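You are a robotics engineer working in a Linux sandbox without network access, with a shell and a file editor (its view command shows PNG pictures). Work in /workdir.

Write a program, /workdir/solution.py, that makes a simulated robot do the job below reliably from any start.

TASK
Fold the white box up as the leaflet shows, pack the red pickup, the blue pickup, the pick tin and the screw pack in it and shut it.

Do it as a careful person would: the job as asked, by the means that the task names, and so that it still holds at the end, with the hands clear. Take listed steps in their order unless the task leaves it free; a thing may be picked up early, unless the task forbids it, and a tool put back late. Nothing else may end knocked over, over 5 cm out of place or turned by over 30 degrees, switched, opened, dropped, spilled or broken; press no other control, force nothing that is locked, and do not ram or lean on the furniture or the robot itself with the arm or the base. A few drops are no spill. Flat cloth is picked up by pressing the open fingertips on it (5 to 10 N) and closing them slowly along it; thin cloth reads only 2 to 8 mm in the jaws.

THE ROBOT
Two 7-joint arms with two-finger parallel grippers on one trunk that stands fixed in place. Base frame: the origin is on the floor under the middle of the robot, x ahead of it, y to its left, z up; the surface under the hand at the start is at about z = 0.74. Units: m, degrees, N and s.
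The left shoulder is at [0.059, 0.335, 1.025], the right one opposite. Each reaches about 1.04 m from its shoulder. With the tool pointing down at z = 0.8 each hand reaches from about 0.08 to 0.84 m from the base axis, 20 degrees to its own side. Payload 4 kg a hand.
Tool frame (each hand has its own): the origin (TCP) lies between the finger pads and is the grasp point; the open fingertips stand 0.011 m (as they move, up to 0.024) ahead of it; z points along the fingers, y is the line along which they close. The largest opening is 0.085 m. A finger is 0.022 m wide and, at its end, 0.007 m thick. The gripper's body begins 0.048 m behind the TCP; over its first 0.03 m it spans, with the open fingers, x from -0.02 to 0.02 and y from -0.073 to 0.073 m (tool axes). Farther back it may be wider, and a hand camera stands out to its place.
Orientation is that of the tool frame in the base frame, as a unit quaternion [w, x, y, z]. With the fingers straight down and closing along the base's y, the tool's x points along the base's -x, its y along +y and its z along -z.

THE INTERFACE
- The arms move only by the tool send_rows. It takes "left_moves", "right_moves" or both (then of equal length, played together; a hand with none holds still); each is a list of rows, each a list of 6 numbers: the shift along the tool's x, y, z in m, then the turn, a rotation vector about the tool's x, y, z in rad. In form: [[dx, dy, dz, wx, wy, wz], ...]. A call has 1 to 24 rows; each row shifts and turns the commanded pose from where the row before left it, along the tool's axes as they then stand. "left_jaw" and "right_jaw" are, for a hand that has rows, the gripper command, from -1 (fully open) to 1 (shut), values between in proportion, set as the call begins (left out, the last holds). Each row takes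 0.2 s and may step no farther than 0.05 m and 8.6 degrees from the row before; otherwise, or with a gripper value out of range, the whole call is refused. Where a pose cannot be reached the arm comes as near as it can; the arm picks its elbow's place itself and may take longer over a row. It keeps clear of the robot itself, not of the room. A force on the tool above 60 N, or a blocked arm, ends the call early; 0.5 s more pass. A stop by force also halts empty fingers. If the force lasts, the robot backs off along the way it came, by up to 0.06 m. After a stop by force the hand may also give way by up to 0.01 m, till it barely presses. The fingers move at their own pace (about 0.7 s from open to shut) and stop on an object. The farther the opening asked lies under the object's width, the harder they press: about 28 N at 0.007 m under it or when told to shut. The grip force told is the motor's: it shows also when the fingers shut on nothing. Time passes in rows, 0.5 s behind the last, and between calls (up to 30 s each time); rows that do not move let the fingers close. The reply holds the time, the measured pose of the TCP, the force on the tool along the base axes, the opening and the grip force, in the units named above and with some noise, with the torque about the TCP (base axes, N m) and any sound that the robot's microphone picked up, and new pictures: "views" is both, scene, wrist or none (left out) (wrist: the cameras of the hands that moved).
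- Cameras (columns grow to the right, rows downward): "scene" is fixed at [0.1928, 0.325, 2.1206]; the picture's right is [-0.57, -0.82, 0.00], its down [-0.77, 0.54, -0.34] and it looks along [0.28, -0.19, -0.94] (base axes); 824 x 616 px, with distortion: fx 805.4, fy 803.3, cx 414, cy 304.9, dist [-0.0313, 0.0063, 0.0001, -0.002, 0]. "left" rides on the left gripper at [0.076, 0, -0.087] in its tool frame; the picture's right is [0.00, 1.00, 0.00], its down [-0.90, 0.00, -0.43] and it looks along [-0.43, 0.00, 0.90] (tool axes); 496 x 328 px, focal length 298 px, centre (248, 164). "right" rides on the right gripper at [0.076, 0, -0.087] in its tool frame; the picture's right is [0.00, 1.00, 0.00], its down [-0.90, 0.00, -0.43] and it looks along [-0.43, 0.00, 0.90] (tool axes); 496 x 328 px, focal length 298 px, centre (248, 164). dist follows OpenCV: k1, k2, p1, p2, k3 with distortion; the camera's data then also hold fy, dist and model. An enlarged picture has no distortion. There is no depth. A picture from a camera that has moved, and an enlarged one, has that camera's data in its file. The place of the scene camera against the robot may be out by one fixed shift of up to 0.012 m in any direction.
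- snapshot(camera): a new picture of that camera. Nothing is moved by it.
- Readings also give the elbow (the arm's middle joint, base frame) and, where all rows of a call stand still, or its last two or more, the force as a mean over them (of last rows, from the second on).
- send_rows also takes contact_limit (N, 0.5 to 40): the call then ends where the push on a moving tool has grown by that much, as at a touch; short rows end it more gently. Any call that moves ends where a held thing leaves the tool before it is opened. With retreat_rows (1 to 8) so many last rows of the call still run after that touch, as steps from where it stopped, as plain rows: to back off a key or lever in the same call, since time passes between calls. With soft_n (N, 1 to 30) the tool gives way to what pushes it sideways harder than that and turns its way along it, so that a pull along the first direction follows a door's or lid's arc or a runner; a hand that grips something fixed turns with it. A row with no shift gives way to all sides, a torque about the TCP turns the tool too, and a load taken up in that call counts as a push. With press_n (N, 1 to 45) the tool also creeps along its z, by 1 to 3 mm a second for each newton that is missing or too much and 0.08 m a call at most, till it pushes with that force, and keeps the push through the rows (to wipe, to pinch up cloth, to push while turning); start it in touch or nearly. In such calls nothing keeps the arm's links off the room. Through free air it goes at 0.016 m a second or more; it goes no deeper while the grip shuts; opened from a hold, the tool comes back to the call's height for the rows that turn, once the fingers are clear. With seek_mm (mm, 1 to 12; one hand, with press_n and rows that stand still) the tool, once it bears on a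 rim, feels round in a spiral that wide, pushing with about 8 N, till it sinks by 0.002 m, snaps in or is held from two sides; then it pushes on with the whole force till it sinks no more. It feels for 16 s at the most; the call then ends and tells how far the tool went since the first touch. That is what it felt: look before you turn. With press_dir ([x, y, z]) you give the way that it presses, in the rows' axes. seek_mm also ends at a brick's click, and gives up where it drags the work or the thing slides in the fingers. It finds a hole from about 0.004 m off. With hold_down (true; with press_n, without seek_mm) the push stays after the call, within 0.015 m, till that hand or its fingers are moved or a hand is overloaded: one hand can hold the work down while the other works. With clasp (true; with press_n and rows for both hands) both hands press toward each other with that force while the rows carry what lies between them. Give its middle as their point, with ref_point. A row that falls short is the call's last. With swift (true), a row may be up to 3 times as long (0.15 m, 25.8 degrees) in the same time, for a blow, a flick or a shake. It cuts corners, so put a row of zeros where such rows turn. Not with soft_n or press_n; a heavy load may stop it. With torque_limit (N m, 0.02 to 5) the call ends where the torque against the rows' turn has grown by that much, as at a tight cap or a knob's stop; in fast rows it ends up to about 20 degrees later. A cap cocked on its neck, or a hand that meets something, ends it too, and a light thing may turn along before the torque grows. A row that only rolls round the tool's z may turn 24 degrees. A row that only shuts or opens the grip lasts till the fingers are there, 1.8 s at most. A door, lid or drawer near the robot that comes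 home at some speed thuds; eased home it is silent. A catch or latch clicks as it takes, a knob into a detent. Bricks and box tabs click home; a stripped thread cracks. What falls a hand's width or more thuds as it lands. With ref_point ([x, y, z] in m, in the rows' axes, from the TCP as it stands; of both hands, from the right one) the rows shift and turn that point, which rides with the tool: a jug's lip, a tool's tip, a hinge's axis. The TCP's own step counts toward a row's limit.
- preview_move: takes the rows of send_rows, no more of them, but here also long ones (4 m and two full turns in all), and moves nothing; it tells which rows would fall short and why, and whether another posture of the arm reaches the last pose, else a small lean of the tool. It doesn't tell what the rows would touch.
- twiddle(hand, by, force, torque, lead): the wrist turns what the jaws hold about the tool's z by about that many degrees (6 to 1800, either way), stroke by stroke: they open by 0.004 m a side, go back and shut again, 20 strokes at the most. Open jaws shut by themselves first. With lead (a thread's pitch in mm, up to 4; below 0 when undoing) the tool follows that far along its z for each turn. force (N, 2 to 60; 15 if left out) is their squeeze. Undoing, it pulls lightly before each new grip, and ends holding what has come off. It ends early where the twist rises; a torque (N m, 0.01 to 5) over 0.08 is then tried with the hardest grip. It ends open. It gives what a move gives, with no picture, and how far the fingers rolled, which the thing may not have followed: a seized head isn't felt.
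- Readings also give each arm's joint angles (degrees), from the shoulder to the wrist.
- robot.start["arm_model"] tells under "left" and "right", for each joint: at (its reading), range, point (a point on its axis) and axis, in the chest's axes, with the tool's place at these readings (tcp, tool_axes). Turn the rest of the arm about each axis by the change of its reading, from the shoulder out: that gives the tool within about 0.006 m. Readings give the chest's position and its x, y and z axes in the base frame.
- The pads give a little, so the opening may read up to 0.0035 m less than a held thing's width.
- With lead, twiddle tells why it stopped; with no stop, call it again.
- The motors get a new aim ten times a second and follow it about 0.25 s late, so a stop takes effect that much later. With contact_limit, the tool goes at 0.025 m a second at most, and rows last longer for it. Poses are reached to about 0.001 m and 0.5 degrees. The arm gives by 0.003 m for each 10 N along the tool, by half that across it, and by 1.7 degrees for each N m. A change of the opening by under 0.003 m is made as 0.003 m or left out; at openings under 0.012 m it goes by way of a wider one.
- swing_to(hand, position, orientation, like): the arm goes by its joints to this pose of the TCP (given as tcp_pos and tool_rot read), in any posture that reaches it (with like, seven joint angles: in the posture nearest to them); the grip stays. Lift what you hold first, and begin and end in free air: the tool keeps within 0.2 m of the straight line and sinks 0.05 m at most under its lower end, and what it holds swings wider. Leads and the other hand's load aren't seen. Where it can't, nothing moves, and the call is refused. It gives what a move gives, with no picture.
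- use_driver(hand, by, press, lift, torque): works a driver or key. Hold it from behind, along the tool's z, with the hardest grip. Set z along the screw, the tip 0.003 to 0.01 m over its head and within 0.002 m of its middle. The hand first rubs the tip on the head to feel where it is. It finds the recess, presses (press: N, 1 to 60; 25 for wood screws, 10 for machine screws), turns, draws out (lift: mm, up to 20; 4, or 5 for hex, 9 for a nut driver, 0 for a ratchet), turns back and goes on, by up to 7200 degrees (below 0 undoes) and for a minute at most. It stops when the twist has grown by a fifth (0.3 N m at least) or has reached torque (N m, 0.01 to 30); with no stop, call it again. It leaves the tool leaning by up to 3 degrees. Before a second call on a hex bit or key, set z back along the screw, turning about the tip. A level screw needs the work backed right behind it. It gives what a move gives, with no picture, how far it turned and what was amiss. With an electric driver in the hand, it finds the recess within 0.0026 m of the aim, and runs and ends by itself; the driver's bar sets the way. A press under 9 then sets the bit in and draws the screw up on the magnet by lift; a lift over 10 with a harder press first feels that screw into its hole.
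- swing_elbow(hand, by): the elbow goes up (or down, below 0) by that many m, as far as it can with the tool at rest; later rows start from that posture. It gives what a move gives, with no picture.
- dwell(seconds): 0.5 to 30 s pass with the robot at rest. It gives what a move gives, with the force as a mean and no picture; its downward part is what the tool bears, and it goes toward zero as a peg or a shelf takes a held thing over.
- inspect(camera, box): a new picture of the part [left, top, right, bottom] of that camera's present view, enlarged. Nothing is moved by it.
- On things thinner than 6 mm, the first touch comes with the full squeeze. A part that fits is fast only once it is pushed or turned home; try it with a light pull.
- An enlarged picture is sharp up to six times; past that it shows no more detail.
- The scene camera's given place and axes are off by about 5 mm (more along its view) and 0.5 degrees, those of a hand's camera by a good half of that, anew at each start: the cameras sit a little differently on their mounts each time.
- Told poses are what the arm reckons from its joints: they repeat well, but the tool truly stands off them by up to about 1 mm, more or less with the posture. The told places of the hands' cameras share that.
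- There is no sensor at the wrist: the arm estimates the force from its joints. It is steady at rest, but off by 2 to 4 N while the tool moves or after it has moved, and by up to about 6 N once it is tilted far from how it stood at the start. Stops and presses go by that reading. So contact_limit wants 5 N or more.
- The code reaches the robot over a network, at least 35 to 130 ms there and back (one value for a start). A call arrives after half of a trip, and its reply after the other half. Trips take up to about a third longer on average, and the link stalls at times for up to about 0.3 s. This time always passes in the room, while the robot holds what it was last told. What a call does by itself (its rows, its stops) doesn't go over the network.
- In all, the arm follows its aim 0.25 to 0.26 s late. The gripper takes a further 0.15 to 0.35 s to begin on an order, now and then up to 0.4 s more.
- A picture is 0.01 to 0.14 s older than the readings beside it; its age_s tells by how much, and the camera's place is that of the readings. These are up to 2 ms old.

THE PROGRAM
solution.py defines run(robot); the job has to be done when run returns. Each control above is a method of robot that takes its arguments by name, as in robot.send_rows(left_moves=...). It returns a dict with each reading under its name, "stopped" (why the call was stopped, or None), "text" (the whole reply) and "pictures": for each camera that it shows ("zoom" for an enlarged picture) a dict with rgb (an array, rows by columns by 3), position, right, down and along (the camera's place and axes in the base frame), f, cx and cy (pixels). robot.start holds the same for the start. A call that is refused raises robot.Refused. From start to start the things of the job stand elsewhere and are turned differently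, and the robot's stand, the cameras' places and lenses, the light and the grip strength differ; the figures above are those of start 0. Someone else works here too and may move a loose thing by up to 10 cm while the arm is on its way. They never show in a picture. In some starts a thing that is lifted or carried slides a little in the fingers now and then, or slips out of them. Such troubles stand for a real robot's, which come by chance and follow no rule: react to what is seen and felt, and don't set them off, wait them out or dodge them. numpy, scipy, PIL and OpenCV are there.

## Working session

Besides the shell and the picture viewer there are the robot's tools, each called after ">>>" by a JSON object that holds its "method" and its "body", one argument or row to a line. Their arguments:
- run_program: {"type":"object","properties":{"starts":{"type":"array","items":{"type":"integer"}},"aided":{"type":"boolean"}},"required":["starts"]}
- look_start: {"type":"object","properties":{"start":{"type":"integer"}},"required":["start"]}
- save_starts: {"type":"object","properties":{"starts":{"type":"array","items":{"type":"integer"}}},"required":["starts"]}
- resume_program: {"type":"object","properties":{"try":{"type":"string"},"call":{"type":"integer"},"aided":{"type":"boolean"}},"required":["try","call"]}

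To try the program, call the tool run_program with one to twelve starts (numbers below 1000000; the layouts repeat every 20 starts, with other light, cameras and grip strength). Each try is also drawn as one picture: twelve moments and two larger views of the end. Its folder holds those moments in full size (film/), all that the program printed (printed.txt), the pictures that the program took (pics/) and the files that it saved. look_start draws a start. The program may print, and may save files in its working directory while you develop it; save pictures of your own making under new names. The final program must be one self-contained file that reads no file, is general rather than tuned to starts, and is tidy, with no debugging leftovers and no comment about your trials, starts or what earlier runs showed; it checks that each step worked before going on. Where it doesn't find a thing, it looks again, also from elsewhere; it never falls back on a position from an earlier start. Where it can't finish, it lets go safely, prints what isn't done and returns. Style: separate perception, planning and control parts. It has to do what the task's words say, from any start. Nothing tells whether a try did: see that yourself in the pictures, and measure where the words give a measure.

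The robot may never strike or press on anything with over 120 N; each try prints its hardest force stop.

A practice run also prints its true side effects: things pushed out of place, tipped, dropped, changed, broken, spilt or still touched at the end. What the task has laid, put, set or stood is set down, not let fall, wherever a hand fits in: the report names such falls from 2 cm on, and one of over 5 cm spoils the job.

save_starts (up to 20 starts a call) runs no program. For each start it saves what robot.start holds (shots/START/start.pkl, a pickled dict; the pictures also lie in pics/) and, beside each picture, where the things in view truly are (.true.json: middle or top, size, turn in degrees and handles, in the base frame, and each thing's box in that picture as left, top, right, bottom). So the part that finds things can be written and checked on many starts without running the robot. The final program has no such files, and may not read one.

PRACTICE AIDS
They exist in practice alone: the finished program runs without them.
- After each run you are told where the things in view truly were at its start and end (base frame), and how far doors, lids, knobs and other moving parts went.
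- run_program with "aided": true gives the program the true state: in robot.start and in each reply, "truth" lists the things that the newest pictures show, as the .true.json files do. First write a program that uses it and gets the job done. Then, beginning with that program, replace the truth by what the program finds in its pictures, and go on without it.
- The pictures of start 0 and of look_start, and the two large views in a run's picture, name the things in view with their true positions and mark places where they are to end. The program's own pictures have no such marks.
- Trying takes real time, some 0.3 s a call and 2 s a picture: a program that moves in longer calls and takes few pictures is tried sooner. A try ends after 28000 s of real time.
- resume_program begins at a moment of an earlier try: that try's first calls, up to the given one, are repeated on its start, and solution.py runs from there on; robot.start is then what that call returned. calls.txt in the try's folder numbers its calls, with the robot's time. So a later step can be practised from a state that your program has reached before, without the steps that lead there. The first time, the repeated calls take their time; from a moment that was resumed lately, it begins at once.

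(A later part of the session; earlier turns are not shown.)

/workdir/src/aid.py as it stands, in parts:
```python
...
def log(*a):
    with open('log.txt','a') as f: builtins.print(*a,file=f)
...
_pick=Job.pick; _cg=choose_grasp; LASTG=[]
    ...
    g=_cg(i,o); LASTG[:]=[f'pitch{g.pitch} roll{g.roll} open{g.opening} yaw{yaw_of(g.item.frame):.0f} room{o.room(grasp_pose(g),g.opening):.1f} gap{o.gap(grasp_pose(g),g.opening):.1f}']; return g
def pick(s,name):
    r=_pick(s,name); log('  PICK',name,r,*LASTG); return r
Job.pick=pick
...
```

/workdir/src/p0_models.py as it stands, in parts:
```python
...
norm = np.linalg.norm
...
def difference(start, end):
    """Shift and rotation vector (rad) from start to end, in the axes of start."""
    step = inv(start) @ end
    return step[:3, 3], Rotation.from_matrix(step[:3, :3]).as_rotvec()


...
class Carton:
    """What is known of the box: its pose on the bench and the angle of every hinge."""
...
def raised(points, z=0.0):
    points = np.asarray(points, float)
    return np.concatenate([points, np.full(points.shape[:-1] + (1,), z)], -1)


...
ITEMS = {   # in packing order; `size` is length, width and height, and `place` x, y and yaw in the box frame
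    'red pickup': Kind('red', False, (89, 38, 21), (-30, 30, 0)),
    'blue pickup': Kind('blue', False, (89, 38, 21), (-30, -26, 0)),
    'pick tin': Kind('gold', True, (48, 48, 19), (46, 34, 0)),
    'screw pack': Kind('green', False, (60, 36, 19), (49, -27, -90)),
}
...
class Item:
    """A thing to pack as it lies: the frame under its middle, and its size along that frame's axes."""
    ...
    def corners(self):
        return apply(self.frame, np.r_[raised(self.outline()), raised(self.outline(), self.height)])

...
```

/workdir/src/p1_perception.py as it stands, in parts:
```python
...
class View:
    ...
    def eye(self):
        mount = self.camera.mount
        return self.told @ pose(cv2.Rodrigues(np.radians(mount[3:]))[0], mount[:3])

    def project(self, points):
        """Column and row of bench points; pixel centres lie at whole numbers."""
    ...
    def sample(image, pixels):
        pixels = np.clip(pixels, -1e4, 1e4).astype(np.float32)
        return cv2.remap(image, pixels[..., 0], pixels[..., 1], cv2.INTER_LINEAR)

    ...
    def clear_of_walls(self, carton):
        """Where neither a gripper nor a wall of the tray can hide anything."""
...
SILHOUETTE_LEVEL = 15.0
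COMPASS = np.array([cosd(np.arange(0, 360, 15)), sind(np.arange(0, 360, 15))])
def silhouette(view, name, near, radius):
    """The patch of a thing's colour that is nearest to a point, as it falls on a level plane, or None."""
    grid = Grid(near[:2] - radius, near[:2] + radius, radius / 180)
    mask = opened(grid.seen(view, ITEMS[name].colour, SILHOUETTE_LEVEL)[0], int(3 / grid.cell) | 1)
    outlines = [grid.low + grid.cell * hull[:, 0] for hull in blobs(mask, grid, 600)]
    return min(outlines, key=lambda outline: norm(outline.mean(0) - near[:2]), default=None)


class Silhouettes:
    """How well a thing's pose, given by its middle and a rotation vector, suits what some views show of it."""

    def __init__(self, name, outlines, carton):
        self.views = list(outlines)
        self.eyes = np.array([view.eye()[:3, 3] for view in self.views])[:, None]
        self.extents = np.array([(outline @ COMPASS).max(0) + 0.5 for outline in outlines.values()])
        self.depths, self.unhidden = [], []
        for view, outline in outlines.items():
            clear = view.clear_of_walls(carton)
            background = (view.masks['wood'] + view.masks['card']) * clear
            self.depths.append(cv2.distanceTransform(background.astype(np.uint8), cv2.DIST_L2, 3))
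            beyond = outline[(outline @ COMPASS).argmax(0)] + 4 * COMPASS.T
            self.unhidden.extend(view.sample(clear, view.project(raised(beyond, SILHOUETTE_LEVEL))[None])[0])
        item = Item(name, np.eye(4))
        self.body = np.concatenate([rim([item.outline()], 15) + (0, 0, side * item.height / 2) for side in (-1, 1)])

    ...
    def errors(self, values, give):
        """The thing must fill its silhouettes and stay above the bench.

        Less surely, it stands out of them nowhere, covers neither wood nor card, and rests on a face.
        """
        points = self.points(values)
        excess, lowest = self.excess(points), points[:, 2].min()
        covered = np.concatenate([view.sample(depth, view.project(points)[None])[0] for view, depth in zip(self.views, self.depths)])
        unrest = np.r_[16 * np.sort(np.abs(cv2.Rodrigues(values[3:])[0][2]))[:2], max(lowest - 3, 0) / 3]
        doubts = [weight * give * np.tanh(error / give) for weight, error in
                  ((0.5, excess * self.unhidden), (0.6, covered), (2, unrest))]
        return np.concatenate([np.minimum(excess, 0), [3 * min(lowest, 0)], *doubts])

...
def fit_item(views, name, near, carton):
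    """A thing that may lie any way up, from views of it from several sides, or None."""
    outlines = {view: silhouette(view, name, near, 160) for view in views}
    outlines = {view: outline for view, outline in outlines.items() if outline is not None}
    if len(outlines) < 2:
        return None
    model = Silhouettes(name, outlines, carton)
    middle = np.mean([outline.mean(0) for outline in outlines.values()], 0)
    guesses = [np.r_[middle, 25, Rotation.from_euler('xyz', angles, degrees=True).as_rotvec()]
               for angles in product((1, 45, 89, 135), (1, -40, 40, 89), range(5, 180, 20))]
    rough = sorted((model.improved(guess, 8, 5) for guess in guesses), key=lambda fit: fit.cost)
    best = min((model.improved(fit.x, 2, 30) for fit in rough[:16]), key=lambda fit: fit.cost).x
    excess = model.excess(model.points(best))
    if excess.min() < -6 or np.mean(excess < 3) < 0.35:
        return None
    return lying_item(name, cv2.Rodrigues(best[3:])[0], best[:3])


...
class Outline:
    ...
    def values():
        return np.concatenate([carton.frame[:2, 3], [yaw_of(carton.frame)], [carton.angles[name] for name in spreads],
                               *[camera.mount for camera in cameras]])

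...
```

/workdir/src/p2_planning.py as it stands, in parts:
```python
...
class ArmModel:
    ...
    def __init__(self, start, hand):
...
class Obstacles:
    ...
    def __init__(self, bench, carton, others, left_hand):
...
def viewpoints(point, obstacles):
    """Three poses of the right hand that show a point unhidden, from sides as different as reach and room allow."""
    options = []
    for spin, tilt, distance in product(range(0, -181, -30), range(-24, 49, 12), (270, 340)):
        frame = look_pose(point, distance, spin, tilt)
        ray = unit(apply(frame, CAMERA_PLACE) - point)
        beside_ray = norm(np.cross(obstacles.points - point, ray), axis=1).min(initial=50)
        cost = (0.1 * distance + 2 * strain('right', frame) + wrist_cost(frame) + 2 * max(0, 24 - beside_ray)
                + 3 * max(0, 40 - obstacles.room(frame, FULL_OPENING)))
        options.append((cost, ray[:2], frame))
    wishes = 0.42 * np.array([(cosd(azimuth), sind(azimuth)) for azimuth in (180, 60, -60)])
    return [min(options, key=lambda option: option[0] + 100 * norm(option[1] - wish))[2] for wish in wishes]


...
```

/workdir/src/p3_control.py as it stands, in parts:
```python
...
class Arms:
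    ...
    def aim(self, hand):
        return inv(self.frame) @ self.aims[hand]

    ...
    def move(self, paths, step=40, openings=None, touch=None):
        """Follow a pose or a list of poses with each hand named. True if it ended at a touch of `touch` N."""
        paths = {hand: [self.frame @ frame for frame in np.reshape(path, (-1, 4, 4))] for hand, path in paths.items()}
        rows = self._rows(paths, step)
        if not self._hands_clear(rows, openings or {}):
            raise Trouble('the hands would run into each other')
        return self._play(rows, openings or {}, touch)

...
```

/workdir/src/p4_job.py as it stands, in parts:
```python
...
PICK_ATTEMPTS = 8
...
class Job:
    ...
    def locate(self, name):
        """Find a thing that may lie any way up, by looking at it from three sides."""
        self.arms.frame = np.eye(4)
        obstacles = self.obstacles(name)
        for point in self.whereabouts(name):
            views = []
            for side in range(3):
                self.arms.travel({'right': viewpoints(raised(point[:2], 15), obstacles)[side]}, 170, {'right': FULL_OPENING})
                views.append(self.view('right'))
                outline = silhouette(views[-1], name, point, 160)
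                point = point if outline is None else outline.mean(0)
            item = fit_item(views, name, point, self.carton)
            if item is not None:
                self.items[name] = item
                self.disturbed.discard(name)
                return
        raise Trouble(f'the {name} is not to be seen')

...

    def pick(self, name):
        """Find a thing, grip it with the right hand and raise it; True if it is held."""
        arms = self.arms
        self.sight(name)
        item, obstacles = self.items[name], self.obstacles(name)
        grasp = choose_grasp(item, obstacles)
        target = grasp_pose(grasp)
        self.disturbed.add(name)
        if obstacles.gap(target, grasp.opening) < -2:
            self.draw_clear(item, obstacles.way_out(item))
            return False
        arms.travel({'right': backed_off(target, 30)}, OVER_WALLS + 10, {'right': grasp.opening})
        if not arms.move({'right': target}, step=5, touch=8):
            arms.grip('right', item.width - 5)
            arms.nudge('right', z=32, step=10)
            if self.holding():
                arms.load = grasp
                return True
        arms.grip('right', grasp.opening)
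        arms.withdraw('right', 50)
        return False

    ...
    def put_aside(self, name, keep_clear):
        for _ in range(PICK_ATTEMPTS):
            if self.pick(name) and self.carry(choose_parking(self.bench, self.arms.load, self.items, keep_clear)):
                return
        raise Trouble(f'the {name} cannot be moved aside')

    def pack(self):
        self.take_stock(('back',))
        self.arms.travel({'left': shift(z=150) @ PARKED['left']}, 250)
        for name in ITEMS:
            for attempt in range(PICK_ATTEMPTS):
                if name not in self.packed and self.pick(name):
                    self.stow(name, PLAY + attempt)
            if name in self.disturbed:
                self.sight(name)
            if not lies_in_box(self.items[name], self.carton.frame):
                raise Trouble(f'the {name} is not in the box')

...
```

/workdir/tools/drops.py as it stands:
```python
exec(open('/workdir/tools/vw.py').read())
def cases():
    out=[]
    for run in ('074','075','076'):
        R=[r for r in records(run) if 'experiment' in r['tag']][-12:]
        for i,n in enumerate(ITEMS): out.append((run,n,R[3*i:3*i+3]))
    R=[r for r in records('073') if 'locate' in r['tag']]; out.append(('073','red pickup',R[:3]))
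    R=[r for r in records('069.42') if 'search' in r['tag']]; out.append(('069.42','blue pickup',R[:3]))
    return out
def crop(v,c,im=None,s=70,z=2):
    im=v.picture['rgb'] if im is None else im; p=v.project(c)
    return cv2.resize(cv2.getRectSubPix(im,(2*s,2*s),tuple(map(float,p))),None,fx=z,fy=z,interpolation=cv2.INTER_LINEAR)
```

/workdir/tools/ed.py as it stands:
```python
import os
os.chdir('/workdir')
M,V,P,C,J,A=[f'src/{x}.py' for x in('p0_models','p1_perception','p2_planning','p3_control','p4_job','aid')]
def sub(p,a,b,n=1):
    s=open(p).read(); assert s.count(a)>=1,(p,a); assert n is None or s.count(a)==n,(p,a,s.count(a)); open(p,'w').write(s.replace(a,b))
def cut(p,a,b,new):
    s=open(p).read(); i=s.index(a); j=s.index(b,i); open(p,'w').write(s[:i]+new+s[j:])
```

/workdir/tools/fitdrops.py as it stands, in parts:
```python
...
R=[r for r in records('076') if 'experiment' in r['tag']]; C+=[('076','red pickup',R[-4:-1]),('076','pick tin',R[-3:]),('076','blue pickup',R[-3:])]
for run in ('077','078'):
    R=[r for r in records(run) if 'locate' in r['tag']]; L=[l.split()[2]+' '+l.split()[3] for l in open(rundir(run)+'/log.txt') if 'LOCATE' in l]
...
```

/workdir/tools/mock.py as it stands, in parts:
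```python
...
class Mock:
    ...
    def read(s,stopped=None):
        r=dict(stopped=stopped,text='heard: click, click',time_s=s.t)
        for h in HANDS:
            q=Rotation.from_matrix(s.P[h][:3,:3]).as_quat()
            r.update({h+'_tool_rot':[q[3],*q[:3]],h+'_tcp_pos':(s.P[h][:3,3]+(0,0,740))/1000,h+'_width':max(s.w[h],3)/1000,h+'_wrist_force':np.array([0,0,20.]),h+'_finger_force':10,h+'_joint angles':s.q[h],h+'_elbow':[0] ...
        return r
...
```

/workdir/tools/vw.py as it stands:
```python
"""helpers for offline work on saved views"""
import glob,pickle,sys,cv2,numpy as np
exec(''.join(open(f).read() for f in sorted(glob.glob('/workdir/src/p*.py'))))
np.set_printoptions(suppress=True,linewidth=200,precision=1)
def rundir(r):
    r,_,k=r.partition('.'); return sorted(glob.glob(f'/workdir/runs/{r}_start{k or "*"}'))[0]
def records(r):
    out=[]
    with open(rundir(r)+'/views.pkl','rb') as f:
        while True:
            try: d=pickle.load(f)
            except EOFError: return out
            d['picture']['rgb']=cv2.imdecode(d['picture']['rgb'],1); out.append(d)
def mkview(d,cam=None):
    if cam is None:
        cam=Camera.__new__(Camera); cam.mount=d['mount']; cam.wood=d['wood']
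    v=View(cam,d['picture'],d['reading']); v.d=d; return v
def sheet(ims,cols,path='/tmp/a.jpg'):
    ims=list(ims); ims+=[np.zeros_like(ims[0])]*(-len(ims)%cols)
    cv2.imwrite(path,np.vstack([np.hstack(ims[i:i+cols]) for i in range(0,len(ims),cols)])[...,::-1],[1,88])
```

```bash
cd /workdir; python3 - <<'EOF'
exec(open('/workdir/tools/ed.py').read())
sub(V,"unrest = np.r_[16 * np.sort(np.abs(cv2.Rodrigues(values[3:])[0][2]))[:2], max(lowest - 3, 0) / 3]","unrest = 16 * np.sort(np.abs(cv2.Rodrigues(values[3:])[0][2]))[:2]")
sub(V,"[3 * min(lowest, 0)]","[3 * min(lowest, 0), 0.2 * max(lowest - 3, 0)]")
sub(J,"    def pick(self, name):","    def pick(self, name, attempt):")
sub(J,"grasp.opening) < -2:","grasp.opening) < (2 if attempt % 2 else -2):")
sub(J,"""        if not arms.move({'right': target}, step=5, touch=8):
""","""        arms.move({'right': target}, step=5, touch=8)
        if norm(difference(arms.aim('right'), target)[0]) < 7:
""")
sub(J,"""        for _ in range(PICK_ATTEMPTS):
            if self.pick(name) and""","""        for attempt in range(PICK_ATTEMPTS):
            if self.pick(name, attempt) and""")
sub(J,"and self.pick(name):","and self.pick(name, attempt):")
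sub(A,"def pick(s,name):\n    r=_pick(s,name)","def pick(s,name,k):\n    r=_pick(s,name,k)")
EOF
sed -i "s/for run in ('077','078')/for run in ('077','080')/" tools/fitdrops.py; python3 tools/fitdrops.py | awk '{print}' | sed 's/(89, 38, 21)//; s/(48, 48, 19)//; s/(60, 36, 19)//; s/ [0-9.]*s$//; s/ pickup//' | paste - - | column -t -s$'\t' | cut -c1-170
```

```text
bash: column: command not found
```

```bash
cd /workdir; python3 tools/fitdrops.py | sed 's/(89, 38, 21)//; s/(48, 48, 19)//; s/(60, 36, 19)//; s/ [0-9.]*s$//; s/ pickup//; s/yaw [-0-9.]* //g; s/tilt /t/g; s/, /,/g' | paste - - - 
```

```text
074 red t41 | [0,-2,0] t41 	074 blue t0 | [1,-1,10] t15 	074 pick tin t180 | [1,-3,-2] t0 
074 screw pack t0 | [0,-1,2] t0 	075 red t180 | [1,0,0] t0 	075 blue t180 | [5,2,20] t33 
075 pick tin t180 | [0,0,0] t0 	075 screw pack t0 | [0,0,2] t0 	073 red t90 | [0,-2,4] t88 
069.42 blue t90 | [1,-3,0] t0 (89,21,38)	076 red t11 | [-1,0,0] t11 	076 pick tin t180 | [0,0,-2] t0 
076 blue t0 | [1,1,-2] t0 	077 red t162 | [-1,-1,2] t15 	077 red t125 | [0,-2,0] t55 
077 blue t180 | [1,-2,0] t0 	077 blue t180 | [-1,-3,-2] t0 	077 pick tin t85 | [1,-2,1] t82 
077 pick tin t85 | [1,-2,1] t82 	077 pick tin t102 | [0,-2,-1] t80 	077 pick tin t102 | [-1,0,-2] t83 
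077 pick tin t102 | [0,-1,-1] t81 	077 pick tin t102 | [0,-1,-2] t82 	077 pick tin t180 | [1,-2,0] t0 
077 pick tin t180 | [-2,-3,7] t27 	077 screw pack t0 | [0,-2,0] t0 	077 screw pack t0 | [-1,-3,2] t0 
077 screw pack t159 | [-1,-2,1] t22 	080 red t90 | [0,-1,0] t0 (89,21,38)	080 red t90 | [-2,-1,-3] t0 (89,21,38)
080 blue t28 | [-2,-3,11] t15 	080 blue t28 | [-1,-2,8] t16 	080 blue t27 | [-2,-2,4] t19 
080 blue t27 | [-2,-2,5] t19 	080 blue t27 | [-2,-2,4] t19 	080 blue t0 | [-2,-2,-2] t0 
080 blue t0 | [0,-2,-2] t0 	080 blue t0 | [0,-3,-2] t0 	080 blue t0 | [-1,-4,-2] t0 
080 blue t0 | [-1,-3,-2] t0 	080 blue t0 | [-1,-3,-2] t0 	080 pick tin t0 | [3,-4,5] t0 
080 pick tin t0 | [1,-3,8] t0 	080 pick tin t0 | [2,-2,9] t33 	080 screw pack t0 | [0,-2,-2] t0 
080 screw pack t0 | [-1,-3,-2] t0 	080 screw pack t0 | [-1,-2,-2] t0 	080 screw pack t0 | [-1,-2,-2] t0 
080 screw pack t0 | [-1,-2,-2] t0 	080 screw pack t0 | [0,-2,-2] t0 	080 screw pack t0 | [-1,-2,-2] t0 
080 screw pack t0 | [-1,-2,-2] t0 		
```

```bash
cd /workdir; python3 - <<'EOF'
exec(open('/workdir/tools/drops.py').read())
ims=[]
for run,sel in (('077',[11]),('080',[13,14,15]),('080',[2,3])):
    R=[r for r in records(run) if 'locate' in r['tag']]; L=[l.split()[2]+' '+l.split()[3] for l in open(rundir(run)+'/log.txt') if 'LOCATE' in l]
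    for i in sel:
        n=L[i]; RR=R[3*i:3*i+3]; V=[mkview(r) for r in RR]; c=np.array(RR[-1]['truth'][n]['centre'])*1000-(0,0,740)
        K=Carton(RR[-1]['guess'][0]); K.angles=RR[-1]['guess'][1]; it=fit_item(V,n,c,K)
        for v in V:
            im=v.picture['rgb'].copy(); im[v.clear_of_walls(K)<.5]//=2
            o=silhouette(v,n,c,160)
            if o is not None: cv2.polylines(im,[np.round(v.project(raised(o,15))*16).astype(np.int32)],True,(255,0,255),1,cv2.LINE_AA,4)
            cv2.polylines(im,[cv2.convexHull(np.round(v.project(it.corners())*16).astype(np.int32))],True,(0,255,255),1,cv2.LINE_AA,4)
            ims.append(crop(v,c,im,62,1.9))
sheet(ims,6)
EOF
```

```text
(no output)
```

View /tmp/a.jpg

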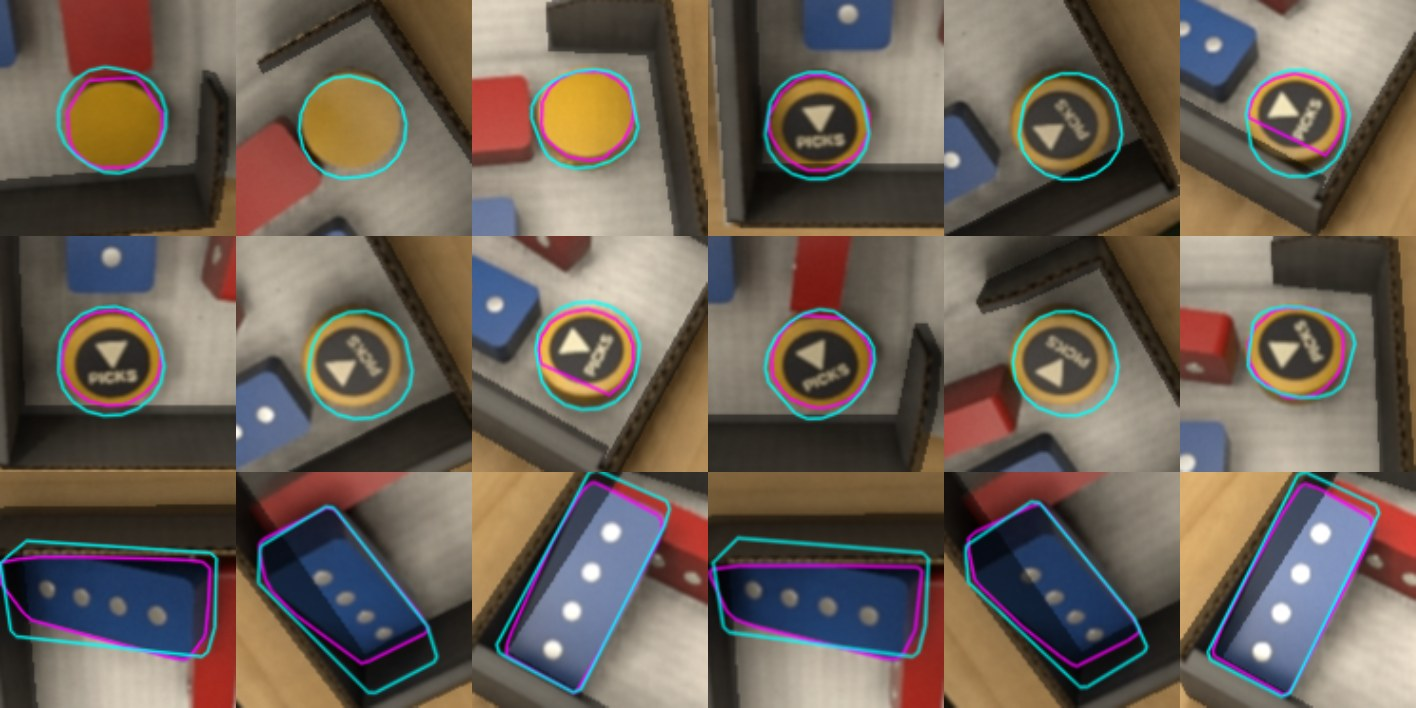

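```bash
cd /workdir; python3 - <<'EOF'
exec(open('/workdir/tools/ed.py').read())
cut(V,"    def __init__(self, name, outlines, carton):","        item = Item(name, np.eye(4))",'''    def __init__(self, name, views, outlines, carton):
        self.eyes = np.array([view.eye()[:3, 3] for view in outlines])[:, None]
        self.extents = np.array([(outline @ COMPASS).max(0) + 0.5 for outline in outlines.values()])
        self.depths, self.unhidden = {}, []
        for view in views:
            clear = view.clear_of_walls(carton)
            background = (view.masks['wood'] * (view in outlines) + view.masks['card']) * clear
            self.depths[view] = cv2.distanceTransform(background.astype(np.uint8), cv2.DIST_L2, 3)
            if view in outlines:
                beyond = outlines[view][(outlines[view] @ COMPASS).argmax(0)] + 4 * COMPASS.T
                self.unhidden.extend(view.sample(clear, view.project(raised(beyond, SILHOUETTE_LEVEL))[None])[0])
''')
sub(V,"for view, depth in zip(self.views, self.depths)]","for view, depth in self.depths.items()]")
sub(V,"Silhouettes(name, outlines, carton)","Silhouettes(name, views, outlines, carton)")
sub(P,'"""Three poses of the right','"""Four poses of the right')
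sub(P,"for azimuth in (180, 60, -60)]","for azimuth in (180, -90, 0, 90)]")
sub(J,"from three sides","from four sides")
sub(J,"for side in range(3):","for side in range(4):")
EOF
python3 tools/fitdrops.py | grep tin | sed 's/(48, 48, 19)//; s/ [0-9.]*s$//; s/ pick tin//; s/yaw [-0-9.]* //g; s/tilt /t/g; s/, /,/g' | paste - - - - ; ./mk
```

```text
074 t180 | NONE	075 t180 | [0,0,0] t0 	076 t180 | [0,0,-2] t0 	077 t85 | [1,-2,1] t82 
077 t85 | [1,-2,1] t82 	077 t102 | [0,-2,-1] t80 	077 t102 | [-1,0,-2] t83 	077 t102 | [0,-1,-1] t81 
077 t102 | [0,-1,-2] t82 	077 t180 | [1,-2,0] t0 	077 t180 | [-4,-1,14] t65 	080 t0 | [3,-5,6] t25 
080 t0 | [1,-3,7] t0 	080 t0 | [-1,-1,6] t0 		
```

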